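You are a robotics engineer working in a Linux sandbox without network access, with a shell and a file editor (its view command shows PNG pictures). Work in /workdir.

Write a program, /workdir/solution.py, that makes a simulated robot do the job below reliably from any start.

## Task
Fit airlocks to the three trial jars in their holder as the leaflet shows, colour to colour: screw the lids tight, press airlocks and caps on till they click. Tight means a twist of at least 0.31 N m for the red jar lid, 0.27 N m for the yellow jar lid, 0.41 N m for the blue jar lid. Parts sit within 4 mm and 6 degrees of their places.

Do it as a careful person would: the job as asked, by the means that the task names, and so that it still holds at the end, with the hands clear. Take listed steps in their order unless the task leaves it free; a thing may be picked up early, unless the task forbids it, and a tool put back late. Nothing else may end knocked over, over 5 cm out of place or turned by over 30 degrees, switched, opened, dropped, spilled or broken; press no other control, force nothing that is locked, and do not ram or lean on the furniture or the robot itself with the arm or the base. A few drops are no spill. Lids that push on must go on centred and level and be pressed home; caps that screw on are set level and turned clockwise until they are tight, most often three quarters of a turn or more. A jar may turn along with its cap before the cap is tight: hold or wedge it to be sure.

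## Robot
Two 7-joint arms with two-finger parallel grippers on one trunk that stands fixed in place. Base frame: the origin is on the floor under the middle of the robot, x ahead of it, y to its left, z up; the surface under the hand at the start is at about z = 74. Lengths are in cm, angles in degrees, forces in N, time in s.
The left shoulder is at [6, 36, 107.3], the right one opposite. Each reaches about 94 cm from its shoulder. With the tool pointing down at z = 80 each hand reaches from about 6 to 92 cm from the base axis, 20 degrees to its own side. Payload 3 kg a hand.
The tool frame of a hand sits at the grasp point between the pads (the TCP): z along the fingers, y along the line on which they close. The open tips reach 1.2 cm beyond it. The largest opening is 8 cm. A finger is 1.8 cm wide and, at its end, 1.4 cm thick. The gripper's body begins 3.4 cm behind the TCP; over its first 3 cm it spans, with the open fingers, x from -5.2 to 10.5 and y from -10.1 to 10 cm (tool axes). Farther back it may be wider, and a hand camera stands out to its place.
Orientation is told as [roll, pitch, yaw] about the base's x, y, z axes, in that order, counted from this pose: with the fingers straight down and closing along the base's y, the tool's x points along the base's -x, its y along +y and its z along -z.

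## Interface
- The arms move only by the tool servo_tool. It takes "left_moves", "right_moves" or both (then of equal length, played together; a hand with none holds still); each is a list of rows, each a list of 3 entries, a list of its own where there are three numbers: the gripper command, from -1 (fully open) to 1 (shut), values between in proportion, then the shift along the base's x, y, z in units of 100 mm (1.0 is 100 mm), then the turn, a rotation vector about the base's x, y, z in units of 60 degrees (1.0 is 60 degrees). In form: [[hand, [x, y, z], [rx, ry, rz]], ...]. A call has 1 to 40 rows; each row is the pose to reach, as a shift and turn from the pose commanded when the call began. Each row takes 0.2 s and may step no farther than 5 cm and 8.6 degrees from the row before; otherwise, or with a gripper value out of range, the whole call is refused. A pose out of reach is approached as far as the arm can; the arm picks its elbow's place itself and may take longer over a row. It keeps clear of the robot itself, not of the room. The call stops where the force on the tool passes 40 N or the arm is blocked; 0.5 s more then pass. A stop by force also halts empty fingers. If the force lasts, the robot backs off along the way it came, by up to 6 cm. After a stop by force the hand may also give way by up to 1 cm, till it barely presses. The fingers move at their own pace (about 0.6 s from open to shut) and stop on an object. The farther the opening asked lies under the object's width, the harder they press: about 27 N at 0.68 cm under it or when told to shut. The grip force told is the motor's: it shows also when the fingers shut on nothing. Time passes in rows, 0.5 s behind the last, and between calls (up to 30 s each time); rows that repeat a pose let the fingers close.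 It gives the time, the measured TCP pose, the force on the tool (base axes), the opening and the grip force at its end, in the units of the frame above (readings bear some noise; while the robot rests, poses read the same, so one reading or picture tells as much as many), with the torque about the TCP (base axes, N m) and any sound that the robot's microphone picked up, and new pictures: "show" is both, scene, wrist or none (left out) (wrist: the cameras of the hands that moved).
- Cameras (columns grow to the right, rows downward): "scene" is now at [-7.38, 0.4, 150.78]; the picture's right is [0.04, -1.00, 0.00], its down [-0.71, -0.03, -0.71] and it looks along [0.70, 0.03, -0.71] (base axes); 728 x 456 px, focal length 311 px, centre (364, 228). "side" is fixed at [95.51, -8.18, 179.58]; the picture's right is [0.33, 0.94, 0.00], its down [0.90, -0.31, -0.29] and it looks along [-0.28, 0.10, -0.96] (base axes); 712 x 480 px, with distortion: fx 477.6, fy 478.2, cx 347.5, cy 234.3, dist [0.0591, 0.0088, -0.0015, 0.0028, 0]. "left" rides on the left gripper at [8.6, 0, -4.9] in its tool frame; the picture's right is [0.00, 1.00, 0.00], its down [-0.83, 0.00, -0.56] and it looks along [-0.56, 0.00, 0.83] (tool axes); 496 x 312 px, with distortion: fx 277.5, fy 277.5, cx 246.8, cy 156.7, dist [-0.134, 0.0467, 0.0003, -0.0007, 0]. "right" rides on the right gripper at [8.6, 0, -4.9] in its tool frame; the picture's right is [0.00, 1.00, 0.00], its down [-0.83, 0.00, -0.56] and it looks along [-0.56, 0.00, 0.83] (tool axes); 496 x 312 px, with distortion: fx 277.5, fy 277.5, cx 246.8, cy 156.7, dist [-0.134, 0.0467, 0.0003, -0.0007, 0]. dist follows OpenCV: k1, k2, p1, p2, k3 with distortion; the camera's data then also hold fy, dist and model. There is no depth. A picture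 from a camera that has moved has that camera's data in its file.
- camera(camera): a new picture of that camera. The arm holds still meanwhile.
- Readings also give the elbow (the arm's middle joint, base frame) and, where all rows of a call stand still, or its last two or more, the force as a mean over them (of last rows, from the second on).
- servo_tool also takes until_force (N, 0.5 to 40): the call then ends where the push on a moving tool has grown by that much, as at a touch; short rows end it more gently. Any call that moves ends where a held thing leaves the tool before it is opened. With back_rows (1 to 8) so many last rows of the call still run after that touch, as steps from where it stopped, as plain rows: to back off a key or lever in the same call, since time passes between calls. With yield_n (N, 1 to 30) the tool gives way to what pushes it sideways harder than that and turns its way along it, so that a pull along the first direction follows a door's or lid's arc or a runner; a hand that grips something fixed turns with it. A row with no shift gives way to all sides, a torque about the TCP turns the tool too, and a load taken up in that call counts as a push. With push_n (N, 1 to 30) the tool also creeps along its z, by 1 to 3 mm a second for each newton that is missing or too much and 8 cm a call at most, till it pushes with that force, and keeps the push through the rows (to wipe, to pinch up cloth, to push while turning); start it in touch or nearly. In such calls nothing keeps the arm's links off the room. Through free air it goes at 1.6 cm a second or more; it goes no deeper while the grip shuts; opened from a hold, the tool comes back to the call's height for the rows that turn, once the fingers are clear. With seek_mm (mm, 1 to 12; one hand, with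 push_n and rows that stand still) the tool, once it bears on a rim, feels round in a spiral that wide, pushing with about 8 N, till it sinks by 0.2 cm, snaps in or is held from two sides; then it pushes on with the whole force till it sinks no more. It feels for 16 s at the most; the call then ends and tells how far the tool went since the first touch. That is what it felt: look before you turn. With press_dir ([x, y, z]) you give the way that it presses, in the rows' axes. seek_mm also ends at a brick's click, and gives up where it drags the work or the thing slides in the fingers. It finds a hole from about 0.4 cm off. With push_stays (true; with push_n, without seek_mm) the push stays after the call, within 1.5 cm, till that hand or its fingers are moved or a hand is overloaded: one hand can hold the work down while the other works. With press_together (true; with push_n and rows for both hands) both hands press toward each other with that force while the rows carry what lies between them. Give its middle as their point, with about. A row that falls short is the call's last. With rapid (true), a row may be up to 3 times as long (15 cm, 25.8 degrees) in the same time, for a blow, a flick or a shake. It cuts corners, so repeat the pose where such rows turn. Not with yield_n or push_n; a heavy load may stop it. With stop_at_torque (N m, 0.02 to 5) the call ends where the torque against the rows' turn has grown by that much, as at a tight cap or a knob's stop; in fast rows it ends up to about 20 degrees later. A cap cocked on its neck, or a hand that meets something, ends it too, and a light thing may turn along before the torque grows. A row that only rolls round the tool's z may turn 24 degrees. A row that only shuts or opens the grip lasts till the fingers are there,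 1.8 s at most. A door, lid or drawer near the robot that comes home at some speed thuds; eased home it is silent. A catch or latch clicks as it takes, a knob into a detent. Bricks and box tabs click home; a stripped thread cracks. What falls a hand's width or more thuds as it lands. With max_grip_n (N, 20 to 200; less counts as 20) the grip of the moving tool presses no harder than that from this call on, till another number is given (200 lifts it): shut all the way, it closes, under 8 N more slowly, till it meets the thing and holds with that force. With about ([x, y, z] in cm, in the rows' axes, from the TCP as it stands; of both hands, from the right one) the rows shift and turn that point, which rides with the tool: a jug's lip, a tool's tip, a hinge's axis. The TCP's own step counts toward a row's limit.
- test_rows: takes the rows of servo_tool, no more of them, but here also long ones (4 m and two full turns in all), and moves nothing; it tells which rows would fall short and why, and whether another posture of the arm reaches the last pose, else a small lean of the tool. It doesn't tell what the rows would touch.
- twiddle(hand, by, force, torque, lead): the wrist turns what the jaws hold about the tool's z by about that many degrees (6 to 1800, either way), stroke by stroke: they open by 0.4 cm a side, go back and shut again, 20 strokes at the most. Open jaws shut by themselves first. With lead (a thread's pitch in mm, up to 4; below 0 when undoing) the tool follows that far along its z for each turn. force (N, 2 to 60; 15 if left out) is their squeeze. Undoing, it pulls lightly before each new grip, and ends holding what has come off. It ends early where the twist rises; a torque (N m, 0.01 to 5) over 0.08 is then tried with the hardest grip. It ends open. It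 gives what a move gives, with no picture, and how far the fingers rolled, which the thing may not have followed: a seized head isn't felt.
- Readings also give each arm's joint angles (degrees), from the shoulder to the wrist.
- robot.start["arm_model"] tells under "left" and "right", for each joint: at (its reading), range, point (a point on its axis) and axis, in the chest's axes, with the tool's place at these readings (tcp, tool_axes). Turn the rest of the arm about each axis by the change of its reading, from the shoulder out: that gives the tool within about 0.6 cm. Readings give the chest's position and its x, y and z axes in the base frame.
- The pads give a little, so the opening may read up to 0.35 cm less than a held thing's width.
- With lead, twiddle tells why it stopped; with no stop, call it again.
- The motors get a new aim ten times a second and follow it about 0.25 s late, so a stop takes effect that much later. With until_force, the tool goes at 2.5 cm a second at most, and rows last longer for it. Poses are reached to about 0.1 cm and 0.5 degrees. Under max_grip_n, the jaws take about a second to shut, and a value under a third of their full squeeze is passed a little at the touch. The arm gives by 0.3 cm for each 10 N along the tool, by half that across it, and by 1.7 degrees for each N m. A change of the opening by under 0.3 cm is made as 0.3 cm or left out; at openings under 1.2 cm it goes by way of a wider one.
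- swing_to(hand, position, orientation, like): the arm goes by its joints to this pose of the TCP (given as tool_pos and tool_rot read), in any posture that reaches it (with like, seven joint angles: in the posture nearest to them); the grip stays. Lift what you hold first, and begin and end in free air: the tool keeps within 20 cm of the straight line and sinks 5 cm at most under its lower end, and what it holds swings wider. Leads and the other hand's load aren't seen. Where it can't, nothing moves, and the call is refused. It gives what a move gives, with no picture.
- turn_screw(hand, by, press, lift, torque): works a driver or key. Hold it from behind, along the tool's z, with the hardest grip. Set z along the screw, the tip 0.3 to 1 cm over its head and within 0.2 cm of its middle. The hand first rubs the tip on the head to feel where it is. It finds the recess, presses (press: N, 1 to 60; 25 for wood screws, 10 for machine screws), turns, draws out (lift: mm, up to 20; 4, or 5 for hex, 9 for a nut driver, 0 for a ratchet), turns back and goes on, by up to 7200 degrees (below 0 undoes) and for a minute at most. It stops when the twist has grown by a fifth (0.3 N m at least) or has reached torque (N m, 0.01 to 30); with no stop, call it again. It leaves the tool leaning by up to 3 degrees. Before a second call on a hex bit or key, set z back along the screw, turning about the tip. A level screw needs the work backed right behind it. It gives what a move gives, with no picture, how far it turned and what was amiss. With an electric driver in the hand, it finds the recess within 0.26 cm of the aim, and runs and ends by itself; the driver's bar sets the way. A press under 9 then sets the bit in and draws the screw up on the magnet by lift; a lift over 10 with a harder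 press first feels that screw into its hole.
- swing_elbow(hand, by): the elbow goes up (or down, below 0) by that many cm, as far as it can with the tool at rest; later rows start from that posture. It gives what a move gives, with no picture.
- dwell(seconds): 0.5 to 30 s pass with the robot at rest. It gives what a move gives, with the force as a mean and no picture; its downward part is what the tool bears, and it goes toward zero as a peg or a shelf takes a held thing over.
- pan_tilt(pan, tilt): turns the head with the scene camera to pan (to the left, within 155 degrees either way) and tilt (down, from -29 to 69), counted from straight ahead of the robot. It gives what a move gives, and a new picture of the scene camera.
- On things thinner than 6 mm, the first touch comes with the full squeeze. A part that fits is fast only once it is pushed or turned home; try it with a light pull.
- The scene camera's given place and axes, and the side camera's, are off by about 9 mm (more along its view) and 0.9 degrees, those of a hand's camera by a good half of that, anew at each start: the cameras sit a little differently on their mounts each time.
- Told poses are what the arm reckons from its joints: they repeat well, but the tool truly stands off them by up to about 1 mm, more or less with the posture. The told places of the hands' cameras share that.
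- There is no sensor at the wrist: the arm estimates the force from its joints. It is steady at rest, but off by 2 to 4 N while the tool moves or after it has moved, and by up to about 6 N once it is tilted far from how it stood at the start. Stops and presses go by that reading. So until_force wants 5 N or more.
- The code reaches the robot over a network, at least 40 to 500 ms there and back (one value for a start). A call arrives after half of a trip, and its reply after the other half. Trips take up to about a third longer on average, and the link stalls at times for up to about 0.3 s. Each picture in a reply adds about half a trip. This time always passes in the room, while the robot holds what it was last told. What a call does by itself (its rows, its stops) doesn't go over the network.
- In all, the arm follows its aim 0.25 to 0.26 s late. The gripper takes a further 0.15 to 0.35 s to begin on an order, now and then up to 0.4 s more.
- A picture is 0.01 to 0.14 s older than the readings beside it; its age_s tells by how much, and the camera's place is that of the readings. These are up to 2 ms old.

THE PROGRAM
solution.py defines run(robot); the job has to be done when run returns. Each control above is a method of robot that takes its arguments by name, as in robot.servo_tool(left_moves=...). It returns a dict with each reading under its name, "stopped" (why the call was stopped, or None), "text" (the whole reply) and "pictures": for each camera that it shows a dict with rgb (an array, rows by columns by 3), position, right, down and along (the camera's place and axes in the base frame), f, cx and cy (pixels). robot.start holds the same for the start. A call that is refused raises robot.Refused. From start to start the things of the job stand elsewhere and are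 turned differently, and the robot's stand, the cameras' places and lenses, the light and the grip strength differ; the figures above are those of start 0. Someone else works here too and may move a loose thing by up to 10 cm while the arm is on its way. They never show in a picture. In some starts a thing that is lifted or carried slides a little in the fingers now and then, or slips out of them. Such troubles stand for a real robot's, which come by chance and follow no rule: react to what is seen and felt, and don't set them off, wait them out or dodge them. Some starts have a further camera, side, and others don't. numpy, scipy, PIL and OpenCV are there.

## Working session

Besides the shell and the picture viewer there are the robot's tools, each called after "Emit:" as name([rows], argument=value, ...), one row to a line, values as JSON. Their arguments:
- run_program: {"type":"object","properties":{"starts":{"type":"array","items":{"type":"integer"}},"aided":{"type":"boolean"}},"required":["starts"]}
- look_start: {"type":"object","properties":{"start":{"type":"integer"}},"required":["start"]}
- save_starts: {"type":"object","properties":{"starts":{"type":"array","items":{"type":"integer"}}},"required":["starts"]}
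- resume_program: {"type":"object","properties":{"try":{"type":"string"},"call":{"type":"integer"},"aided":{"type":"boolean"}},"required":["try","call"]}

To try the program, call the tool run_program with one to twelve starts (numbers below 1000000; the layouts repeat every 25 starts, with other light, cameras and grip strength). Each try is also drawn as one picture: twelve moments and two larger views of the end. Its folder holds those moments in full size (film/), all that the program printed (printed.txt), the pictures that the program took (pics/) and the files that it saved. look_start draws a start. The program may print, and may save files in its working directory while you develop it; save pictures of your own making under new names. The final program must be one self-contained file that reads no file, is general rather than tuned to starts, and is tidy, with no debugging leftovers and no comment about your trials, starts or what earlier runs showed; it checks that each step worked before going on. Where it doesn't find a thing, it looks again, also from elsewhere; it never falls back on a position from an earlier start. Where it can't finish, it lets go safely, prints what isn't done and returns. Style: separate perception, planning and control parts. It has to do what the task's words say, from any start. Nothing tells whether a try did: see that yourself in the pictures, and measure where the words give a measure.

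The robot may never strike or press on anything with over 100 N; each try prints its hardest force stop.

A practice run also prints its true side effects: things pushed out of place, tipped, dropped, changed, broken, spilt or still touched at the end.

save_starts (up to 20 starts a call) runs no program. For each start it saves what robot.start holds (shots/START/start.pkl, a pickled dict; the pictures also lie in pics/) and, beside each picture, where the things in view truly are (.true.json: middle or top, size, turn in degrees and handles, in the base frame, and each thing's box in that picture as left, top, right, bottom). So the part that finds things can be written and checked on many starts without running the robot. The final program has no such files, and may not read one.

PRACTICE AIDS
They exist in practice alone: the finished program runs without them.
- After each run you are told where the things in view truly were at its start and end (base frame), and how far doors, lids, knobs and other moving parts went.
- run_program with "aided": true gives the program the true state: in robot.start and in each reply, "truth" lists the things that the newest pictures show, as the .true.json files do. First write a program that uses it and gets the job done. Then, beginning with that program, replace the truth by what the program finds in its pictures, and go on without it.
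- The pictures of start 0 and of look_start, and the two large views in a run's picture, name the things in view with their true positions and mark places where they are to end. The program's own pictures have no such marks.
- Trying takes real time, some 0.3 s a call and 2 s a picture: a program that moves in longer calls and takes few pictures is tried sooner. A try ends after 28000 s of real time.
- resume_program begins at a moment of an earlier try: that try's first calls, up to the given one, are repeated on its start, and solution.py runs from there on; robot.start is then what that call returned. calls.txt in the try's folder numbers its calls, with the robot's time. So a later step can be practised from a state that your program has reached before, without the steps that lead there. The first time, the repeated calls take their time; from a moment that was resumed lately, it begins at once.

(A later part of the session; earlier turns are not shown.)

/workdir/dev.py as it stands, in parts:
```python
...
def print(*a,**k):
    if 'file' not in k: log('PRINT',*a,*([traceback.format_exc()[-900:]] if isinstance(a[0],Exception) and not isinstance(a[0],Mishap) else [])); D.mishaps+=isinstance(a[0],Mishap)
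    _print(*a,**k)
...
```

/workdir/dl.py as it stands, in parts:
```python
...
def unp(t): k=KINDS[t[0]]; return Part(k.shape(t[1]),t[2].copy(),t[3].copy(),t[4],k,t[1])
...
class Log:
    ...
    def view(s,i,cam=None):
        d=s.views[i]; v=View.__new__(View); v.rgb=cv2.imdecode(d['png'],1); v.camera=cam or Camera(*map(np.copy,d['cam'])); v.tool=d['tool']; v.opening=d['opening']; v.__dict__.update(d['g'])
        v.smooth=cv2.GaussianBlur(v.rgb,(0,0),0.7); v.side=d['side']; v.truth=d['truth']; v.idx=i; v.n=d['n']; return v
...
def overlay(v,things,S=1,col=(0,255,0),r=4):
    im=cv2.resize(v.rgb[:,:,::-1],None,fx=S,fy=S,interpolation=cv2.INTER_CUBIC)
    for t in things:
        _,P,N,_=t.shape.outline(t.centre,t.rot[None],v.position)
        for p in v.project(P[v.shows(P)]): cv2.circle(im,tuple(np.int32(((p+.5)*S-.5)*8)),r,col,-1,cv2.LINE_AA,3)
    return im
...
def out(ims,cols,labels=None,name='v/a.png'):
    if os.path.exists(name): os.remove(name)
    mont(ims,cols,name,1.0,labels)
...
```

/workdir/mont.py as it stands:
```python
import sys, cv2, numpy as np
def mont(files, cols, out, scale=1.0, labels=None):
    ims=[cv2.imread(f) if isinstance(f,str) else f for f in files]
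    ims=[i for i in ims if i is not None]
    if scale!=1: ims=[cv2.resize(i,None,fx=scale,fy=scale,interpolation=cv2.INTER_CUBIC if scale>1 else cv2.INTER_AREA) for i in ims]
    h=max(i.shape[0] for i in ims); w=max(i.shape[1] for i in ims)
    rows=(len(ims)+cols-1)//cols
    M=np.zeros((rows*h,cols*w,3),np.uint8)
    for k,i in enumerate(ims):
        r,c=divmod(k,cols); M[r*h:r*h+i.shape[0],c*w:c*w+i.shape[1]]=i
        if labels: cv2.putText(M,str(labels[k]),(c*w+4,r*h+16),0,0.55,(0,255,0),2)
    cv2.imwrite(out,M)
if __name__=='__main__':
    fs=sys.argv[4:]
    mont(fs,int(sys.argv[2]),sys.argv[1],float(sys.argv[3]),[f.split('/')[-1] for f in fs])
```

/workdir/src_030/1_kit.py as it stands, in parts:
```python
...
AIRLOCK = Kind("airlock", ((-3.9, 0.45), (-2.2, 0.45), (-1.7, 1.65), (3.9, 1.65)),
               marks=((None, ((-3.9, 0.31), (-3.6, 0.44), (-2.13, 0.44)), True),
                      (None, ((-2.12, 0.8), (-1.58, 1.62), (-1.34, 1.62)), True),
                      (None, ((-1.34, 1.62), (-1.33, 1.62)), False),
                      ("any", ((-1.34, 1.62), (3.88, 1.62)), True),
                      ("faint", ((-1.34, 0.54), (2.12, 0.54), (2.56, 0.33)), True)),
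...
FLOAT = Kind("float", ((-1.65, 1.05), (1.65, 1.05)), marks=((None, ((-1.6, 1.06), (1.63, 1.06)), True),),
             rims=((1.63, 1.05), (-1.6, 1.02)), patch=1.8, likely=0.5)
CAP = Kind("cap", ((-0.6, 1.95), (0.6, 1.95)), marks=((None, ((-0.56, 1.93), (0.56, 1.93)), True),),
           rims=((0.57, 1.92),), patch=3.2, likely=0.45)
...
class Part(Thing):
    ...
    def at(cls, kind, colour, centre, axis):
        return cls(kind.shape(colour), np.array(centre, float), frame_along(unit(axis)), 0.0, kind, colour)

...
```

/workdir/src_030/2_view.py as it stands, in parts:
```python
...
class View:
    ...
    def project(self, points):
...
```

```bash
cd /workdir && sed -n 1,50p runs/030_start276/dev.txt | cut -c1-200; sed -n 205,290p runs/030_start276/dev.txt | cut -c1-200; cat dl.py
```

```text
[22 49s w74]  way 0.2s free 5.4 n2
[41 90s w152] calibrate 18 views r0.95 [64.02 11.01 76.8 ] None
[41 90s w250] fixtures [(0.73, array([ 4.98,  0.  , -2.3 ])), (0.86, array([ 13.97, -24.96,  -0.61])), (0.67, array([29.97,  0.05, 10.25]))]
[41 90s w401] find_parts 37s v0..17 15/15 
      red cap r0.91 at [70.12 -7.99 75.61] t0.0 
      blue cap r0.90 at [ 62.9  -14.6   75.61] t0.0 
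      yellow cap r0.90 at [51.61  4.04 74.6 ] t0.0 
      yellow lid r0.92 at [68.52 31.04 75.94] t0.0 
      blue lid r0.88 at [57.33 39.43 75.94] t0.0 
      red lid r0.84 at [67.12 45.45 75.82] t20.8 
      red jar r0.73 at [74.58 22.14 80.41] t0.0 
      yellow jar r0.69 at [92.   42.62 76.8 ] t90.0 
      blue jar r0.69 at [77.56 31.07 80.41] t0.0 
      red airlock r0.76 at [ 91.95 -17.63  75.65] t90.0 
      blue airlock r0.68 at [84.46 15.15 75.88] t80.1 
      yellow airlock r0.64 at [ 77.16 -30.74  75.65] t90.0 
      white float r0.91 at [75.32 12.93 76.65] t0.0 
      white float r0.85 at [ 71.11 -17.29  76.66] t0.0 
      white float r0.76 at [ 69.22 -25.04  75.05] t90.0
[44 126s w433]  rest v18 white float r0.43 at [ 69.19 -24.93  75.05] t90.0 moved [-0.04  0.12  0.  ] 0
[65 196s w531]  way 0.1s free 3.0 n2
[70 212s w555]  way 0.1s free 3.0 n2
[93 284s w662]  way 0.1s free 3.0 n2
[99 305s w694] find_parts 7s v0..42 1/1 
      white float r0.71 at [ 69.22 -25.04  75.05] t90.0
[101 315s w705]  rest v43 white float r0.43 at [ 69.2  -24.96  75.05] t90.0 moved [-0.03  0.08  0.  ] 0
[101 315s w727] PLAN 16.4s red jar -> red left cost 0.10 open 7.2 w5.6 off [0.  0.  2.8] slant 0 lean 0
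[106 345s w753]  rest v44 red jar r0.75 at [74.54 22.09 80.41] t0.0 moved [-0.04 -0.05  0.  ] 0
[108 350s w757]   feel 10 short 0.03 [74.55 22.07 83.2 ] F [-0.9  0.   0.2] None
[109 352s w761]   shut 5.58/5.60 F25.0
[114 361s w780]  held v45 red jar r0.84 at [64.73 20.51 86.48] t0.7 moved [ 0.02 -0.01 -0.03] 0.6 w5.58
[114 361s w780]  base v45 red/0 r0.90 [64.06 11.01] moved [ 0.04 -0.  ]
[117 368s w793]   feel 7 short 0.37 [64.76 20.5  84.25] F [-0.4 -1.3 -0.2] red jar r0.84 at [64.78 20.51 81.47] t0.3
[120 372s w802]  fitted v46+0 red jar r0.70 at [64.74 20.55 81.41] t0.0 moved [-0.02  0.04  0.01]
[120 372s w802]  base v46 red/1 r0.70 [64.74 20.55] moved [-0.02  0.04]
[120 372s w805] PLAN 2.0s blue jar -> blue left cost 0.10 open 7.2 w5.6 off [0.  0.  2.8] slant 0 lean 0
[124 385s w819]  rest v47 blue jar r0.75 at [77.6  31.06 80.41] t0.0 moved [ 0.04 -0.01  0.  ] 0
[126 389s w823]   feel 10 short 0.06 [77.58 31.1  83.25] F [-0.5 -0.2  1.6] None
[127 391s w827]   shut 5.56/5.60 F24.9
[132 402s w849]  held v48 blue jar r0.84 at [64.79  1.52 86.49] t1.0 moved [ 0.04  0.   -0.02] 0.7 w5.56
[132 402s w850]  base v48 blue/0 r0.84 [64.09 11.04] moved [0.03 0.03]
[134 407s w859]   feel 7 short 0.36 [64.79  1.52 84.23] F [ 0.5 -1.1 -0.3] blue jar r0.84 at [64.8   1.51 81.46] t0.2
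[137 412s w866]  fitted v49+0 blue jar r0.69 at [64.75  1.49 81.41] t0.1 moved [-0.04 -0.05  0.01]
[137 412s w866]  base v49 blue/1 r0.69 [64.74  1.49] moved [-0.04 -0.05]
[137 412s w896] PLAN 29.4s yellow jar -> None left cost 1.68 open 7.2 w5.6 off [ 0.3  0.  -4.2] slant 110 lean 20
[141 449s w927]  rest v50 yellow jar r0.92 at [91.97 42.61 76.8 ] t90.0 moved [-0.03 -0.01  0.  ] 0
[143 453s w930]   feel 10 short 0.04 [87.8  42.63 77.07] F [-0.8 -0.4  0.6] None
[144 455s w933]   shut 5.56/5.60 F24.9
[146 458s w938]  held v51 yellow jar r0.86 at [91.96 42.61 79.85] t90.1 moved [ 0.02 -0.   -0.05] 0.2 w5.56
[147 462s w949] REFUSED swing_to was refused: it found no way there; nothing moved {'position': array([ 53., -17., 102.]), 'like': array([44., 45., -0., 58., 14., 92., 43.])} left [-19.0, 45.9, 22.0, 
[430 1172s w2261]  hollow v87 end1 0.01 std 0.01 d13
[432 1176s w2265]   feel 10 short 0.05 [ 71.15 -17.33  78.33] F [-0.9 -1.7  1.1] None
[433 1178s w2270]   shut 1.99/2.10 F25.0
[438 1191s w2294]  held v88 white float r0.85 at [64.69  1.34 97.64] t0.1 moved [0. 0. 0.] 0.0 w1.99
[438 1191s w2294]  base v88 blue/3 r0.63 [64.68  1.4 ] moved [-0.04  0.06]
[440 1196s w2302]   feel 7 short 0.06 [64.68  1.4  95.1 ] F [ 0.6 -1.4  1.8] white float r0.85 at [64.72  1.38 93.42] t0.4
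[443 1200s w2307]  fitted v89+0 white float r0.56 at [64.68  1.46 90.8 ] t0.0 moved [ 0.    0.05 -0.  ]
[443 1200s w2307]  base v89 blue/4 r0.56 [64.68  1.4 ] moved [0. 0.]
[443 1200s w2307] PLAN 0.0s none
[443 1200s w2307] PRINT no float for the red stack is found and in reach
[466 1253s w2365]  way 0.1s free 3.0 n2
[485 1294s w2416]  fitted v90+17 red lid r0.68 at [64.99 20.67 86.59] t0.2 moved [-0.09 -0.13 -0.01]
[485 1294s w2419]  review white float r0.40 at [64.6  20.62 92.47] t13.4
[485 1294s w2419]  fitted v90+17 yellow lid r0.64 at [64.97 11.01 86.6 ] t0.2 moved [-0.   -0.04  0.  ]
[485 1294s w2421]  review yellow cap r0.42 at [65.4  11.38 92.89] t16.8
[485 1294s w2421]  fitted v90+17 blue lid r0.63 at [64.69  1.39 86.6 ] t0.1 moved [ 0.06 -0.   -0.  ]
[485 1294s w2423]  review blue cap r0.26 at [64.75  1.67 92.93] t14.5
[485 1294s w2431] find_parts 8s v90..107 4/4 
      blue cap r0.91 at [ 62.92 -14.59  75.61] t0.0 
      yellow cap r0.89 at [51.62  4.06 74.6 ] t0.0 
      red cap r0.83 at [70.14 -7.99 75.61] t0.0 
      white float r0.60 at [ 69.21 -25.03  75.05] t90.0
[487 1315s w2450]  rest v108 white float r0.42 at [ 69.2  -24.97  75.05] t90.0 moved [-0.    0.06  0.  ] 1
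[502 1360s w2499] swing posture differs [  12.    1.   -4.  138.    7.   46. -138.] [-3.9, 0.7, 11.6, 138.2, 7.0, 45.9, -137.4]
[514 1392s w2537]  way 0.1s free 3.0 n2
[519 1409s w2551]  way 0.1s free 3.0 n2
[553 1500s w2635]  way 0.1s free 3.0 n2
[559 1520s w2698] find_parts 41s v90..132 1/1 
      white float r0.54 at [ 69.21 -25.04  75.05] t90.0
[561 1554s w2725]  rest v133 white float r0.42 at [ 69.18 -24.95  75.05] t90.0 moved [-0.03  0.08 -0.  ] 0
[561 1554s w2726] PLAN 1.0s none
[561 1554s w2726] PRINT no float for the red stack is found and in reach
[582 1603s w2782]  way 0.1s free 3.0 n2
[603 1646s w2832]  fitted v134+17 red lid r0.67 at [65.   20.67 86.59] t0.1 moved [-0.07 -0.13 -0.01]
[603 1646s w2833]  review white float r0.41 at [65.16 20.77 92.3 ] t13.6
[603 1646s w2834]  fitted v134+17 yellow lid r0.63 at [64.97 11.01 86.6 ] t0.1 moved [ 0.   -0.03 -0.  ]
[603 1646s w2835]  review yellow cap r0.24 at [65.3  10.99 93.2 ] t0.0
[603 1646s w2835]  fitted v134+17 blue lid r0.63 at [64.67  1.39 86.6 ] t0.2 moved [ 0.05 -0.   -0.  ]
[603 1646s w2836]  review blue cap r0.24 at [64.63  1.83 93.2 ] t0.0
[603 1646s w2866] find_parts 30s v134..151 3/4 
      blue cap r0.91 at [ 62.92 -14.6   75.61] t0.0 
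      yellow cap r0.89 at [51.61  4.06 74.6 ] t0.0 
      red cap r0.86 at [70.13 -7.99 75.61] t0.0
[618 1719s w2942] swing posture differs [  12.    1.   -4.  138.    7.   46. -138.] [-3.2, 0.8, 10.9, 137.9, 7.3, 46.3, -137.3]
[630 1750s w2981]  way 0.1s free 3.0 n2
[635 1766s w2997]  way 0.1s free 3.0 n2
[669 1856s w3099]  way 0.1s free 3.0 n2
[675 1877s w3151] find_parts 34s v134..175 0/1
[675 1877s w3152] PLAN 1.0s none
[675 1877s w3152] PRINT no float for the red stack is found and in reach
[695 1951s w3216]  way 0.1s free 3.0 n2
[714 1991s w3262]  fitted v176+17 red lid r0.66 at [64.99 20.67 86.58] t0.2 moved [-0.08 -0.12 -0.02]
[714 1991s w3263]  review white float r0.39 at [64.81 20.7  92.78] t32.8
[714 1991s w3263]  fitted v176+17 yellow lid r0.63 at [64.97 11.01 86.59] t0.2 moved [ 0.   -0.02 -0.01]
[714 1991s w3264]  review yellow cap r0.31 at [65.25 10.98 92.82] t6.2
[714 1991s w3265]  fitted v176+17 blue lid r0.64 at [64.66  1.38 86.6 ] t0.2 moved [ 0.03 -0.    0.  ]
[714 1991s w3266]  review blue cap r0.27 at [64.52  1.94 93.6 ] t13.2
[714 1991s w3293] find_parts 27s v176..193 4/4 
      blue cap r0.92 at [ 62.92 -14.61  75.61] t0.0 
      yellow cap r0.89 at [51.61  4.06 74.6 ] t0.0 
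      red cap r0.88 at [70.13 -7.99 75.61] t0.0 
      white float r0.54 at [ 60.38 -39.07  76.01] t40.6
[716 2026s w3320]  rest v194 white float r0.40 at [ 59.6  -36.31  76.01] t40.6 moved [-0.78  2.76  0.  ] 6
[743 2103s w3400]  way 0.1s free 3.0 n2
[748 2119s w3416]  way 0.1s free 3.0 n2
[782 2207s w3491]  way 0.1s free 3.0 n2
[788 2227s w3546] find_parts 39s v176..218 0/1
[788 2227s w3547] PLAN 0.7s none
[788 2227s w3547] PRINT no float for the red stack is found and in reach
[809 2305s w3612]  way 0.1s free 3.0 n2
[828 2346s w3654]  fitted v219+17 red lid r0.69 at [65.   20.67 86.58] t0.2 moved [-0.08 -0.12 -0.02]
[828 2346s w3655]  review white float r0.39 at [64.62 20.67 92.44] t14.1
[828 2346s w3656]  fitted v219+17 yellow lid r0.65 at [64.98 11.01 86.6 ] t0.2 moved [ 0.   -0.04 -0.  ]
[828 2346s w3657]  review yellow cap r0.42 at [65.39 11.36 92.74] t9.4
[828 2346s w3657]  fitted v219+17 blue lid r0.63 at [64.69  1.38 86.59] t0.0 moved [ 0.05 -0.   -0.01]
[828 2346s w3659]  review blue cap r0.28 at [64.71  1.67 92.9 ] t9.2
[828 2346s w3694] find_parts 36s v219..236 3/4 
      yellow cap r0.89 at [51.62  4.06 74.6 ] t0.0 
      blue cap r0.89 at [ 62.91 -14.6   75.61] t0.0 
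      red cap r0.83 at [70.14 -8.   75.61] t0.0
[831 2382s w3721] PRINT DEV CAP [4, 5, 5]
[831 2382s w3722] END cpu 586 MB 327
import glob,pickle,sys,os
src=''.join(open(f).read() for f in sorted(glob.glob('/workdir/'+os.environ.get('SRC','src')+'/*.py')))
open('/tmp/all_'+os.environ.get('SRC','src')+'.py','w').write(src); exec(compile(src,'/tmp/all_'+os.environ.get('SRC','src')+'.py','exec'))
np.set_printoptions(suppress=True,linewidth=200,precision=2)
from mont import mont
KINDS={k.name:k for k in SEATS}
NAMES={'jar':'%s trial jar','lid':'%s jar lid','airlock':'%s airlock','cap':'%s airlock cap'}
def unp(t): k=KINDS[t[0]]; return Part(k.shape(t[1]),t[2].copy(),t[3].copy(),t[4],k,t[1])
def bench_of(S):
    hs=holder_shape(); shapes=[hs[hs.point[:,2]>HOLDER_SIZE[2]/2-.01],None,None,None]
    return Bench(*[Thing(s,*f) for s,f in zip(shapes,S['fix'])],[unp(t) for t in S['loose']],[],{c:[unp(t) for t in s] for c,s in S['stacks'].items()})
class Log:
    def __init__(s,run): s.__dict__.update(pickle.load(open(f'/workdir/runs/{run}/log.pkl','rb')))
    def view(s,i,cam=None):
        d=s.views[i]; v=View.__new__(View); v.rgb=cv2.imdecode(d['png'],1); v.camera=cam or Camera(*map(np.copy,d['cam'])); v.tool=d['tool']; v.opening=d['opening']; v.__dict__.update(d['g'])
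        v.smooth=cv2.GaussianBlur(v.rgb,(0,0),0.7); v.side=d['side']; v.truth=d['truth']; v.idx=i; v.n=d['n']; return v
def tru(v,p):
    T=[t for t in v.truth or [] if (t['name']=='white float' if p.kind is FLOAT else t['name']==NAMES[p.kind.name]%p.colour)]
    return min(T,key=lambda t:np.linalg.norm(t['centre']-p.centre),default=None)
def overlay(v,things,S=1,col=(0,255,0),r=4):
    im=cv2.resize(v.rgb[:,:,::-1],None,fx=S,fy=S,interpolation=cv2.INTER_CUBIC)
    for t in things:
        _,P,N,_=t.shape.outline(t.centre,t.rot[None],v.position)
        for p in v.project(P[v.shows(P)]): cv2.circle(im,tuple(np.int32(((p+.5)*S-.5)*8)),r,col,-1,cv2.LINE_AA,3)
    return im
def resid(t,V,key,reach=.3,acc=None):
    acc={} if acc is None else acc
    for v in V:
        e=match_edges(t,v,reach)
        if e is None: continue
        for p,n,o,w in zip(t.local(e.point),e.normal@t.rot,e.offset,e.weight):
            if w>.5: acc.setdefault(key(p,n),[]).append(o)
    return acc
def show(acc): return ' '.join(f'{k}:{np.median(a):.3f}~{np.std(a):.2f}({len(a)})' for k,a in sorted(acc.items()) if len(a)>5)
def out(ims,cols,labels=None,name='v/a.png'):
    if os.path.exists(name): os.remove(name)
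    mont(ims,cols,name,1.0,labels)
def survey_views(L,n=18):
    """first survey's views with the calibrated cameras"""
    C={s:Camera(*map(np.copy,c)) for s,c in L.states[0]['cams'].items()}; return [L.view(i,C[L.views[i]['side']]) for i in range(n)]
```

```bash
cd /workdir && export OMP_NUM_THREADS=1 OPENBLAS_NUM_THREADS=1 && cat > t63.py <<'E'
from dl import *
L=Log('030_start276')
P=Part.at(FLOAT,'white',np.array([69.2,-25.0,75.05]),X)
ims=[]
for r in L.recs:
    if r[0]=='rest' and r[3] in (18,43,108,133):
        v=L.view(r[3]); p=unp(r[2]); print(r[3],p.centre,p.axis,p.rating, v.position)
        ims.append(v.rgb[:,:,::-1].copy()); 
        c=np.int32(v.project(p.centre[None])[0]); im=overlay(v,[p],4,r=6); ims.append(cv2.resize(im[max(0,c[1]*4-156):c[1]*4+156,max(0,c[0]*4-248):c[0]*4+248],(496,312)))
out(ims[:4]+ims[6:8],2)
print(FLOAT.likely,AIRLOCK.likely,CAP.likely)
E
python t63.py; cat src/1_kit.py src/2_view.py
```

```text
18 [ 69.19 -24.93  75.05] [ 0.03 -1.    0.  ] 0.43122227043291456 [ 68.49 -15.14  83.36]
43 [ 69.2  -24.96  75.05] [ 0.02 -1.    0.  ] 0.4278946597432842 [ 68.49 -15.13  83.67]
108 [ 69.2  -24.97  75.05] [ 0.02 -1.    0.  ] 0.4245478373879202 [ 68.47 -15.18  83.61]
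133 [ 69.18 -24.95  75.05] [ 0.03 -1.    0.  ] 0.42097038875286713 [ 68.5  -15.14  83.63]
0.5 0.36 0.45
# ======================================================================== shapes

@dataclass(eq=False)
class Shape:
    """Points on a thing's edges. Each is part of its outline when one of its two faces is seen."""
    point: np.ndarray
    tangent: np.ndarray
    faces: np.ndarray
    outward: np.ndarray
    tone: np.ndarray  # how the thing looks inside that edge; "any" for glass and creases, "faint" behind glass

    def __add__(self, other):
        return Shape(*(np.concatenate([a, b]) for a, b in zip(vars(self).values(), vars(other).values())))

    def __getitem__(self, index):
        return Shape(*(values[index] for values in vars(self).values()))

    def moved(self, shift):
        return replace(self, point=self.point + shift)

    def outline(self, centre, rots, eye):
        """For each of the rotations: its index, the outline's points, their normals and tones."""
        rays = ((eye - centre) @ rots)[:, None] - self.point
        seen = np.einsum("mnk,nfk->mnf", rays, self.faces) > 0
        which, k = np.nonzero(seen[..., 0] != seen[..., 1])
        normal = unit(np.cross(self.tangent[k], rays[which, k]))
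        normal *= np.where(np.sum(normal * self.outward[k], 1) < 0, -1, 1)[:, None]
        points, normal = np.einsum("nij,snj->sni", rots[which], np.stack([self.point[k], normal]))
        return which, points + centre, normal, self.tone[k]


def lathe(tone, profile, step=0.4, solid=True):
    """A convex round body from its profile of (height, radius); a sleeve where it isn't solid."""
    def spin(pair, a):
        return np.column_stack([pair[1] * np.cos(a), pair[1] * np.sin(a), np.full(len(a), pair[0])])

    profile = np.array(profile, float)
    slopes = np.diff(profile, axis=0)
    normals = np.vstack([[-solid, 0], unit(slopes[:, ::-1] * [-1, 1]), [solid, 0]])
    pieces = []
    for k, circle in enumerate(profile):
        a = np.linspace(0, 2 * np.pi, max(6, int(2 * np.pi * circle[1] / step)), endpoint=False)
        out = normals[k] + normals[k + 1] if solid else (2 * bool(k) - 1, 0)
        pieces.append((spin(circle, a), spin((0, 1), a + np.pi / 2),
                       np.stack([spin(normals[k], a), spin(normals[k + 1], a)], 1), spin(out, a)))
    a, half = np.arange(32) * np.pi / 16, np.pi / 32
    for start, slope, normal in zip(profile, slopes, normals[1:]):
        count = int(np.hypot(*slope) / step)
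        pieces += [(spin(start + slope * (j + 0.5) / count, a), spin(unit(slope), a),
                    np.stack([spin(normal, a - half), spin(normal, a + half)], 1), spin(normal, a))
                   for j in range(count)]
    point, *rest = map(np.concatenate, zip(*pieces))
    return Shape(point, *rest, np.full(len(point), tone, "U6"))


def crease(height, radius, step=0.4):
    """The rim of an end face: it shows all round wherever that face is seen."""
    point = circles([(height, radius)], int(2 * np.pi * radius / step))
    outward = point * [1, 1, 0] / radius
    faces = np.tile([np.sign(height) * UP, 0 * UP], (len(point), 1, 1))
    return Shape(point, np.cross(UP, outward), faces, outward, np.full(len(point), "any", "U6"))


def block(tone, size, step=1.0):
    """A box about its middle."""
    pieces = []
    for along, first, second in product(range(3), (-1, 1), (-1, 1)):
        tangent, a, b = np.roll(np.eye(3), -along, 0) * [[1], [first], [second]]
        count = max(1, int(size[along] / step))
        pieces += [(((k + 0.5) / count - 0.5) * size * tangent + (a + b) * size / 2, tangent, (a, b), a + b)
                   for k in range(count)]
    return Shape(*map(np.array, zip(*pieces)), np.full(len(pieces), tone, "U6"))


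@dataclass(eq=False)
class Thing:
    shape: Shape
    centre: np.ndarray
    rot: np.ndarray
    rating: float = 0.0

    def world(self, points):
        return points @ self.rot.T + self.centre

    def local(self, points):
        return (points - self.centre) @ self.rot


# ======================================================================== the kit

COLOURS = ("red", "yellow", "blue")
TIGHT = {"red": 0.31, "yellow": 0.27, "blue": 0.41}  # N m
TABLE = 74.0
MAT_SIZE = np.array([25.9, 67.9, 1.0])
HOLDER_SIZE = np.array([10.4, 29.0, 3.6])
RACK_SIZE = np.array([2.8, 14.6, 2.4])
LEAFLET_SIZE = np.array([0.2, 42.0, 29.7])
LEAFLET_LEAN, WALL_BEHIND_LEAFLET = 29.5, 13.5
HOLES = {c: np.array([0.7, y, 1.8]) for c, y in zip(COLOURS, (9.5, 0.0, -9.5))}  # in the holder's frame
DOT = -4.4 * X  # from a hole to its colour mark


def holder_shape():
    dots = (lathe(c, ((0, 0.9), (0.01, 0.9))).moved(hole + DOT) for c, hole in HOLES.items())
    return sum(dots, block("wood", HOLDER_SIZE))


@dataclass(frozen=True, eq=False)
class Kind:
    """A round part. Profiles are (height over its middle, radius), as it stands when fitted."""
    name: str
    profile: tuple
    marks: tuple  # what shows of it: (tone, or None for its colour; profile; whether solid)
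    rims: tuple
    patch: float  # the size of its coloured patch
    likely: float  # the rating from which it counts as seen
    anchor: float = 0.0  # the height at which that patch is centred
    hidden: tuple = ()  # the heights at which marks end inside others

    @cache
    def shape(self, colour, step=0.4):
        first, *rest = (lathe(tone or colour, profile, step, solid) for tone, profile, solid in self.marks)
        shape = sum(rest + [crease(*rim, step) for rim in self.rims], first)
        return shape[~np.isin(shape.point[:, 2], self.hidden)]

    @property
    def half(self):
        return self.profile[-1][0]

    @property
    def widest(self):
        return max(radius for _, radius in self.profile)

    def reach_down(self, axis_z):
        """How far its lowest point lies under its middle, by the z of its axis."""
        height, radius = np.transpose(self.profile)
        axis_z = np.asarray(axis_z)[..., None]
        return np.max(radius * np.sqrt(np.clip(1 - axis_z ** 2, 0, 1)) - height * axis_z, -1)


GLASS = ((-5.4, 2.5), (-5.1, 2.8), (3.0, 2.8), (4.0, 2.3), (5.4, 2.3))
JAR = Kind("jar", GLASS, marks=((None, ((-0.88, 2.84), (1.68, 2.84)), False), ("any", GLASS, True)),
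           rims=((5.4, 2.3), (5.4, 2.08)), patch=3.5, likely=0.38, anchor=0.4)
LID = Kind("lid", ((-0.95, 2.75), (0.65, 2.75), (0.66, 0.95), (0.95, 0.95)),
           marks=((None, ((-0.85, 2.72), (0.54, 2.72)), True), ("black", ((0.63, 0.945), (0.93, 0.945)), True)),
           rims=((0.56, 2.7),), patch=4.5, likely=0.45)
AIRLOCK = Kind("airlock", ((-3.9, 0.45), (-2.2, 0.45), (-1.7, 1.65), (3.9, 1.65)),
               marks=((None, ((-3.9, 0.31), (-3.6, 0.44), (-2.13, 0.44)), True),
                      (None, ((-2.12, 0.8), (-1.58, 1.62), (-1.34, 1.62)), True),
                      (None, ((-1.34, 1.62), (-1.33, 1.62)), False),
                      ("any", ((-1.34, 1.62), (3.88, 1.62)), True),
                      ("faint", ((-1.34, 0.54), (2.12, 0.54), (2.56, 0.33)), True)),
               rims=(), patch=1.8, likely=0.36, anchor=-1.9, hidden=(-2.13, -1.34))
FLOAT = Kind("float", ((-1.65, 1.05), (1.65, 1.05)), marks=((None, ((-1.6, 1.06), (1.63, 1.06)), True),),
             rims=((1.63, 1.05), (-1.6, 1.02)), patch=1.8, likely=0.5)
CAP = Kind("cap", ((-0.6, 1.95), (0.6, 1.95)), marks=((None, ((-0.56, 1.93), (0.56, 1.93)), True),),
           rims=((0.57, 1.92),), patch=3.2, likely=0.45)
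SEATS = {JAR: 2.8, LID: 8.0, AIRLOCK: 11.0, FLOAT: 12.2, CAP: 14.6}  # fitted middles, over the holder's top
TOUCH = {JAR: 2.6, LID: 1.15, AIRLOCK: 1.85, FLOAT: 4.35, CAP: 0.9}  # how far over its seat a part meets a rim


@dataclass(eq=False)
class Part(Thing):
    kind: Kind = None
    colour: str = None
    upright: float = 0.0  # the evidence that its axis points to its closed end

    @classmethod
    def at(cls, kind, colour, centre, axis):
        return cls(kind.shape(colour), np.array(centre, float), frame_along(unit(axis)), 0.0, kind, colour)

    @property
    def axis(self):
        return self.rot[:, 2]

    @property
    def seen(self):
        return self.rating > self.kind.likely

    def along(self, height):
        return self.centre + height * self.axis

    def distance(self, points):
        """How far the points lie outside of it; below 0 inside."""
        local = self.local(points)
        radius, height = np.hypot(local[..., 0], local[..., 1]), local[..., 2]
        near = np.inf
        for (low, first), (high, second) in pairwise(self.kind.profile):
            out, over = radius - max(first, second), np.maximum(low - height, height - high)
            near = np.minimum(near, np.where((out > 0) & (over > 0), np.hypot(out, over), np.maximum(out, over)))
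        return near

    def hull(self, margin=0.0):
        return self.world(circles([(t + np.sign(t) * margin, r + margin) for t, r in self.kind.profile], 16))

    def flipped(self):
        """End for end, with its colour in the same place."""
        return replace(self, centre=self.along(2 * self.kind.anchor), rot=self.rot * [1, -1, -1], upright=-self.upright)

    def in_tool(self, position, rot):
        return replace(self, centre=(self.centre - position) @ rot, rot=rot.T @ self.rot)

    def in_world(self, position, rot):
        return replace(self, centre=rot @ self.centre + position, rot=rot @ self.rot)

    def __str__(self):
        return f"{self.colour} {self.kind.name}"


# ======================================================================== the hand

# Boxes (low corner, high corner) in the tool frame; a finger's y counts from its pad.
FINGER = np.array([[[-0.9, 0, 0.3], [0.9, 1.6, 1.2]], [[-0.9, 0, -0.9], [0.9, 2.0, 0.3]],
                   [[-1.1, 0, -3.4], [1.1, 2.6, -0.9]]])
PALM = np.array([[[-2.2, -10.1, -7.0], [2.2, 10.1, -3.4]], [[-3.2, -10.3, -14.5], [3.2, 10.3, -7.0]],
                 [[-5.3, -1.8, -7.6], [-2.2, 1.8, -4.0]], [[7.8, -1.5, -7.8], [11.1, 1.5, -4.2]],
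                 [[2.2, -0.8, -8.2], [8.0, 0.8, -6.0]], [[-4.6, -4.6, -20.0], [4.6, 4.6, -10.5]]])
LENS, SIGHT = np.array([8.6, 0, -4.9]), unit([-0.56, 0, 0.83])


def finger_boxes(opening):
    one = FINGER + opening / 2 * Y
    return np.concatenate([one, np.sort(one * [1, -1, 1], axis=1)])


def pad_shape(opening):
    """The tip and the back of each black pad, on the side that faces the camera."""
    tips = [((0.88, side * (opening / 2 + y), 0.93), Y, UP) for side in (-1, 1) for y in np.linspace(0.25, 0.7, 6)]
    backs = [((0.88, side * (opening / 2 + 0.92), z), UP, side * Y) for side in (-1, 1) for z in np.linspace(0, 0.7, 6)]
    point, tangent, outward = map(np.array, zip(*tips, *backs))
    return Shape(point, tangent, np.tile([X, 0 * X], (len(point), 1, 1)), outward, np.full(len(point), "black"))


# ======================================================================== perception: pictures

@dataclass
class Camera:
    """What a camera is found to differ by from its told data."""
    offset: np.ndarray = field(default_factory=lambda: np.zeros(6))  # shift and turn (radians), own axes
    cast: np.ndarray = field(default_factory=lambda: np.zeros(2))


class View:
    """One picture, with the geometry and the colour tones of its pixels."""

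    def __init__(self, picture, camera, tool=None, opening=0.0):
        self.rgb, self.camera, self.tool, self.opening = picture["rgb"], camera, tool, opening
        self.told_position = np.array(picture["position"], float)
        self.told_axes = orthonormal(np.array([picture["right"], picture["down"], picture["along"]]).T)
        self.focal = np.array([picture["f"], picture.get("fy", picture["f"])], float)
        self.middle = np.array([picture["cx"], picture["cy"]]) - 0.5
        self.dist = np.array(picture.get("dist", np.zeros(5)), float)
        self.smooth = cv2.GaussianBlur(self.rgb, (0, 0), 0.7)

    @property
    def position(self):
        return self.told_position + self.told_axes @ self.camera.offset[:3]

    @property
    def axes(self):
        return self.told_axes @ Rot.from_rotvec(self.camera.offset[3:]).as_matrix()

    def from_tool(self):
        """The same picture in the frame of the tool that carries its camera."""
        view, (position, rot) = copy(self), self.tool
        view.told_position, view.told_axes = (self.told_position - position) @ rot, rot.T @ self.told_axes
        view.tool = np.zeros(3), np.eye(3)
        return view

    def depth(self, points):
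        return (points - self.position) @ self.axes[:, 2]

    def project(self, points):
        local = (points - self.position) @ self.axes
        x, y = np.moveaxis(np.clip(local[..., :2] / np.maximum(local[..., 2:], 1e-3), -3, 3), -1, 0)
        k1, k2, p1, p2, k3 = self.dist
        r = x * x + y * y
        bend = 1 + r * (k1 + r * (k2 + r * k3))
        return self.middle + self.focal * np.stack([x * bend + 2 * p1 * x * y + p2 * (r + 2 * x * x),
                                                    y * bend + 2 * p2 * x * y + p1 * (r + 2 * y * y)], -1)

    def shows(self, points):
        return self.sample(self.clear, self.project(points)) > 0.5

    def mask(self, hulls):
        """The pixels that the convex hulls of some point sets cover."""
        image = np.zeros(self.rgb.shape[:2], np.uint8)
        for points in hulls:
            if self.depth(points).min() > 0.5:
                cv2.fillConvexPoly(image, cv2.convexHull(np.int32(self.project(points) + 0.5)), 255)
        return image

    def without(self, hulls):
        """The same picture with the pixels of some things left out."""
        view = copy(self)
        view.tones, view.clear = self.tones, self.clear & ~self.mask(hulls)
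        return view

    @cached_property
    def clear(self):
        """The pixels that the hand's own fingers leave free."""
        boxes = finger_boxes(self.opening) if self.tool else ()
        image = 255 - self.mask(corners(*box) @ self.tool[1].T + self.tool[0] for box in boxes)
        image[[0, -1]] = image[:, [0, -1]] = 0
        return cv2.erode(image, np.ones((5, 5), np.uint8))

    @staticmethod
    def sample(image, pixels):
        """Values of a byte image at any array of pixels, from 0 to 1."""
        flat = np.float32(pixels).reshape(-1, 2)
        rows = np.resize(flat, (len(flat) // 1000 + 1, np.clip(len(flat), 1, 1000), 2))
        values = cv2.remap(image, rows, None, cv2.INTER_LINEAR).reshape(-1, *image.shape[2:])[:len(flat)]
        return values.reshape(*pixels.shape[:-1], *image.shape[2:]) / np.float32(255)

    def chroma(self):
        """Log red over green, log blue over green, and log brightness."""
        red, green, blue = cv2.split(np.log(cv2.GaussianBlur(np.float32(self.rgb), (0, 0), 1.0) + 4))
        return red - green - self.camera.cast[0], blue - green - self.camera.cast[1], (red + green + blue) / 3

    @cached_property
    def tones(self):
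        """How much each pixel looks like each tone."""
        u, v, light = self.chroma()
        grey = ramp(np.hypot(u, v + 0.04), 0.3, 0.14)
        light = light - np.log(np.clip(np.percentile(self.smooth[::4, ::4, 1], 70), 80, 140))
        tones = {
            "red": ramp(u - np.abs(v), 0.1, 0.6),
            "yellow": ramp(-v - 2.2 * np.abs(u), 0.12, 0.55) * ramp(u - 0.15 * v, 0.17, 0.24),
            "blue": ramp(v - 0.6 * np.abs(u), 0.06, 0.22),
            "wood": ramp(u, 0.1, 0.2) * ramp(-v - u, -0.05, 0.1) * ramp(-v - 2.2 * u, 0.45, 0.2),
            "white": grey * ramp(light, -0.7, 0.4),
            "mat": grey * ramp(light, 0.0, -0.3),
            "black": ramp(light, -0.4, -1.3) * ramp(np.hypot(u, v), 0.9, 0.5),
        }
        return {name: np.uint8(255 * value) for name, value in tones.items()}
```

View /workdir/v/a.png

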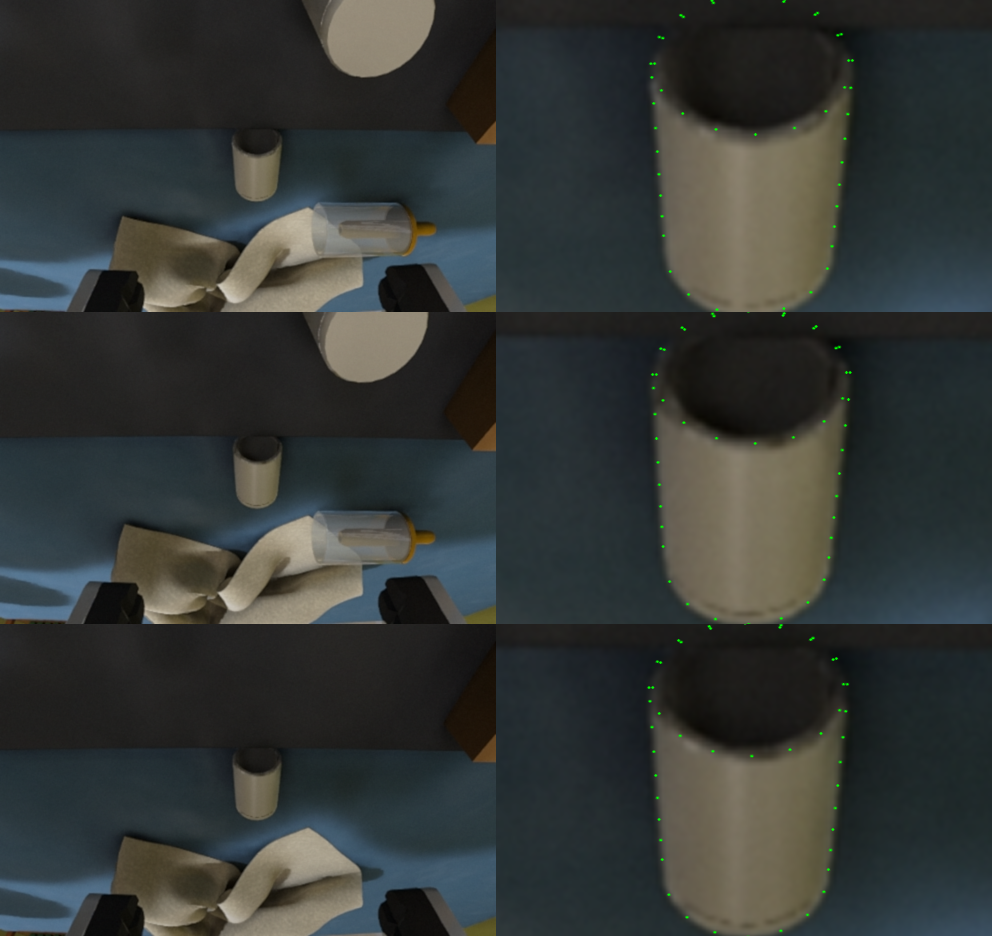

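```bash
cd /workdir && grep -H " rest v" runs/02[3-9]_*/dev.txt runs/030_*/dev.txt | python3 -c "
import sys,re
rows=[]
for l in sys.stdin:
    m=re.search(r'runs/(\S+)/dev.txt:.*rest v(\d+) (\w+) (\w+) r([\d.]+) at \[([^\]]*)\].*moved \[([^\]]*)\]',l)
    if m:
        sh=sum(float(x)**2 for x in m[7].split())**.5
        rows.append((m[4],float(m[5]),round(sh,2),m[1],m[2],m[6]))
import collections
lim={'float':.58,'airlock':.45,'cap':.55,'lid':.55,'jar':.5}
print(collections.Counter(r[0] for r in rows))
for r in sorted(rows):
    if r[1]<lim[r[0]]: print(*r)
"
```

```text
Counter({'airlock': 378, 'float': 345, 'cap': 268, 'jar': 235, 'lid': 219})
airlock 0.0 0.01 030_start267 52 62.12 27.91 76.65
airlock 0.06 0.46 025_start145 133 87.12 48.9  79.3 
airlock 0.11 0.04 029_start245 65 86.38 50.55 79.3 
airlock 0.13 0.6 025_start145 188 81.11 60.3  79.3 
airlock 0.18 1.34 025_start145 128 84.1  50.02 75.65
airlock 0.21 0.42 025_start145 103 80.48 56.27 75.65
airlock 0.21 0.47 029_start245 60 89.49 50.59 75.65
airlock 0.23 2.55 030_start270 18 78.79 54.29 75.65
airlock 0.28 0.47 025_start145 138 87.51 52.23 77.12
airlock 0.29 5.34 025_start145 163 93.19 54.11 77.18
airlock 0.42 4.29 023_start127 84 67.14 -4.69 90.29
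cap 0.07 0.43 029_start251 69 69.74 -7.85 75.6 
cap 0.07 0.78 026_start219 18 67.16  0.64 75.6 
cap 0.09 1.31 023_start126 72 52.87  3.66 74.6 
cap 0.12 6.15 023_start149 19 75.11 -9.2  75.6 
cap 0.17 1.07 029_start248 74  56.08 -17.37  75.23
cap 0.24 3.79 026_start200 20  77.63 -12.58  75.6 
float 0.01 0.36 028_start235 60  64.9  -19.07  76.65
float 0.4 0.22 028_start250 90  60.79 -38.34  75.05
float 0.4 2.87 030_start276 194  59.6  -36.31  76.01
float 0.42 0.06 030_start276 108  69.2  -24.97  75.05
float 0.42 0.09 030_start276 133  69.18 -24.95  75.05
float 0.43 0.09 030_start276 43  69.2  -24.96  75.05
float 0.43 0.13 030_start276 18  69.19 -24.93  75.05
float 0.47 0.08 027_start225 189  76.71 -30.42  75.05
float 0.47 0.1 027_start225 84  76.7  -30.42  75.05
float 0.47 0.1 029_start251 66  71.05 -17.25  76.65
float 0.48 0.12 027_start226 69  70.92 -17.31  76.65
float 0.49 0.01 023_start126 66  71.11 -17.27  76.65
float 0.5 0.03 027_start225 149  76.69 -30.46  75.05
float 0.5 0.07 025_start144 80  67.7  -17.26  76.65
float 0.5 0.12 028_start250 126  72.05 -22.8   76.64
float 0.52 0.07 029_start254 61  68.07 -22.67  76.66
float 0.53 0.1 023_start135 19 78.71  5.03 75.05
float 0.54 0.07 027_start225 169  76.68 -30.44  75.05
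float 0.54 0.09 028_start250 88  76.76 -30.68  75.05
float 0.56 0.04 025_start129 71  68.06 -22.67  76.65
float 0.56 0.09 029_start253 74  67.72 -16.57  76.66
float 0.56 0.19 026_start200 18  84.19 -11.3   75.05
float 0.56 2.72 030_start270 81  80.69 -23.33  75.05
float 0.57 0.05 023_start165 21  84.14 -12.05  75.05
float 0.57 0.06 027_start225 129  76.69 -30.44  75.05
float 0.57 0.08 027_start229 61  68.03 -22.66  76.65
jar 0.21 4.62 027_start228 20 67.35 10.33 80.4 
jar 0.22 3.27 025_start138 24 79.95 12.93 80.41
jar 0.23 3.75 027_start225 27 77.57 15.71 80.4 
jar 0.24 3.56 025_start139 24 81.12  5.05 80.4 
jar 0.25 3.79 029_start253 20 74.42  5.81 80.4 
jar 0.27 3.28 029_start246 22 79.36 12.62 80.4 
jar 0.28 3.37 026_start218 25 75.48 15.23 80.41
lid 0.08 0.36 023_start127 30 66.63 31.03 75.94
lid 0.12 5.15 026_start223 29 69.91 21.43 75.95
```

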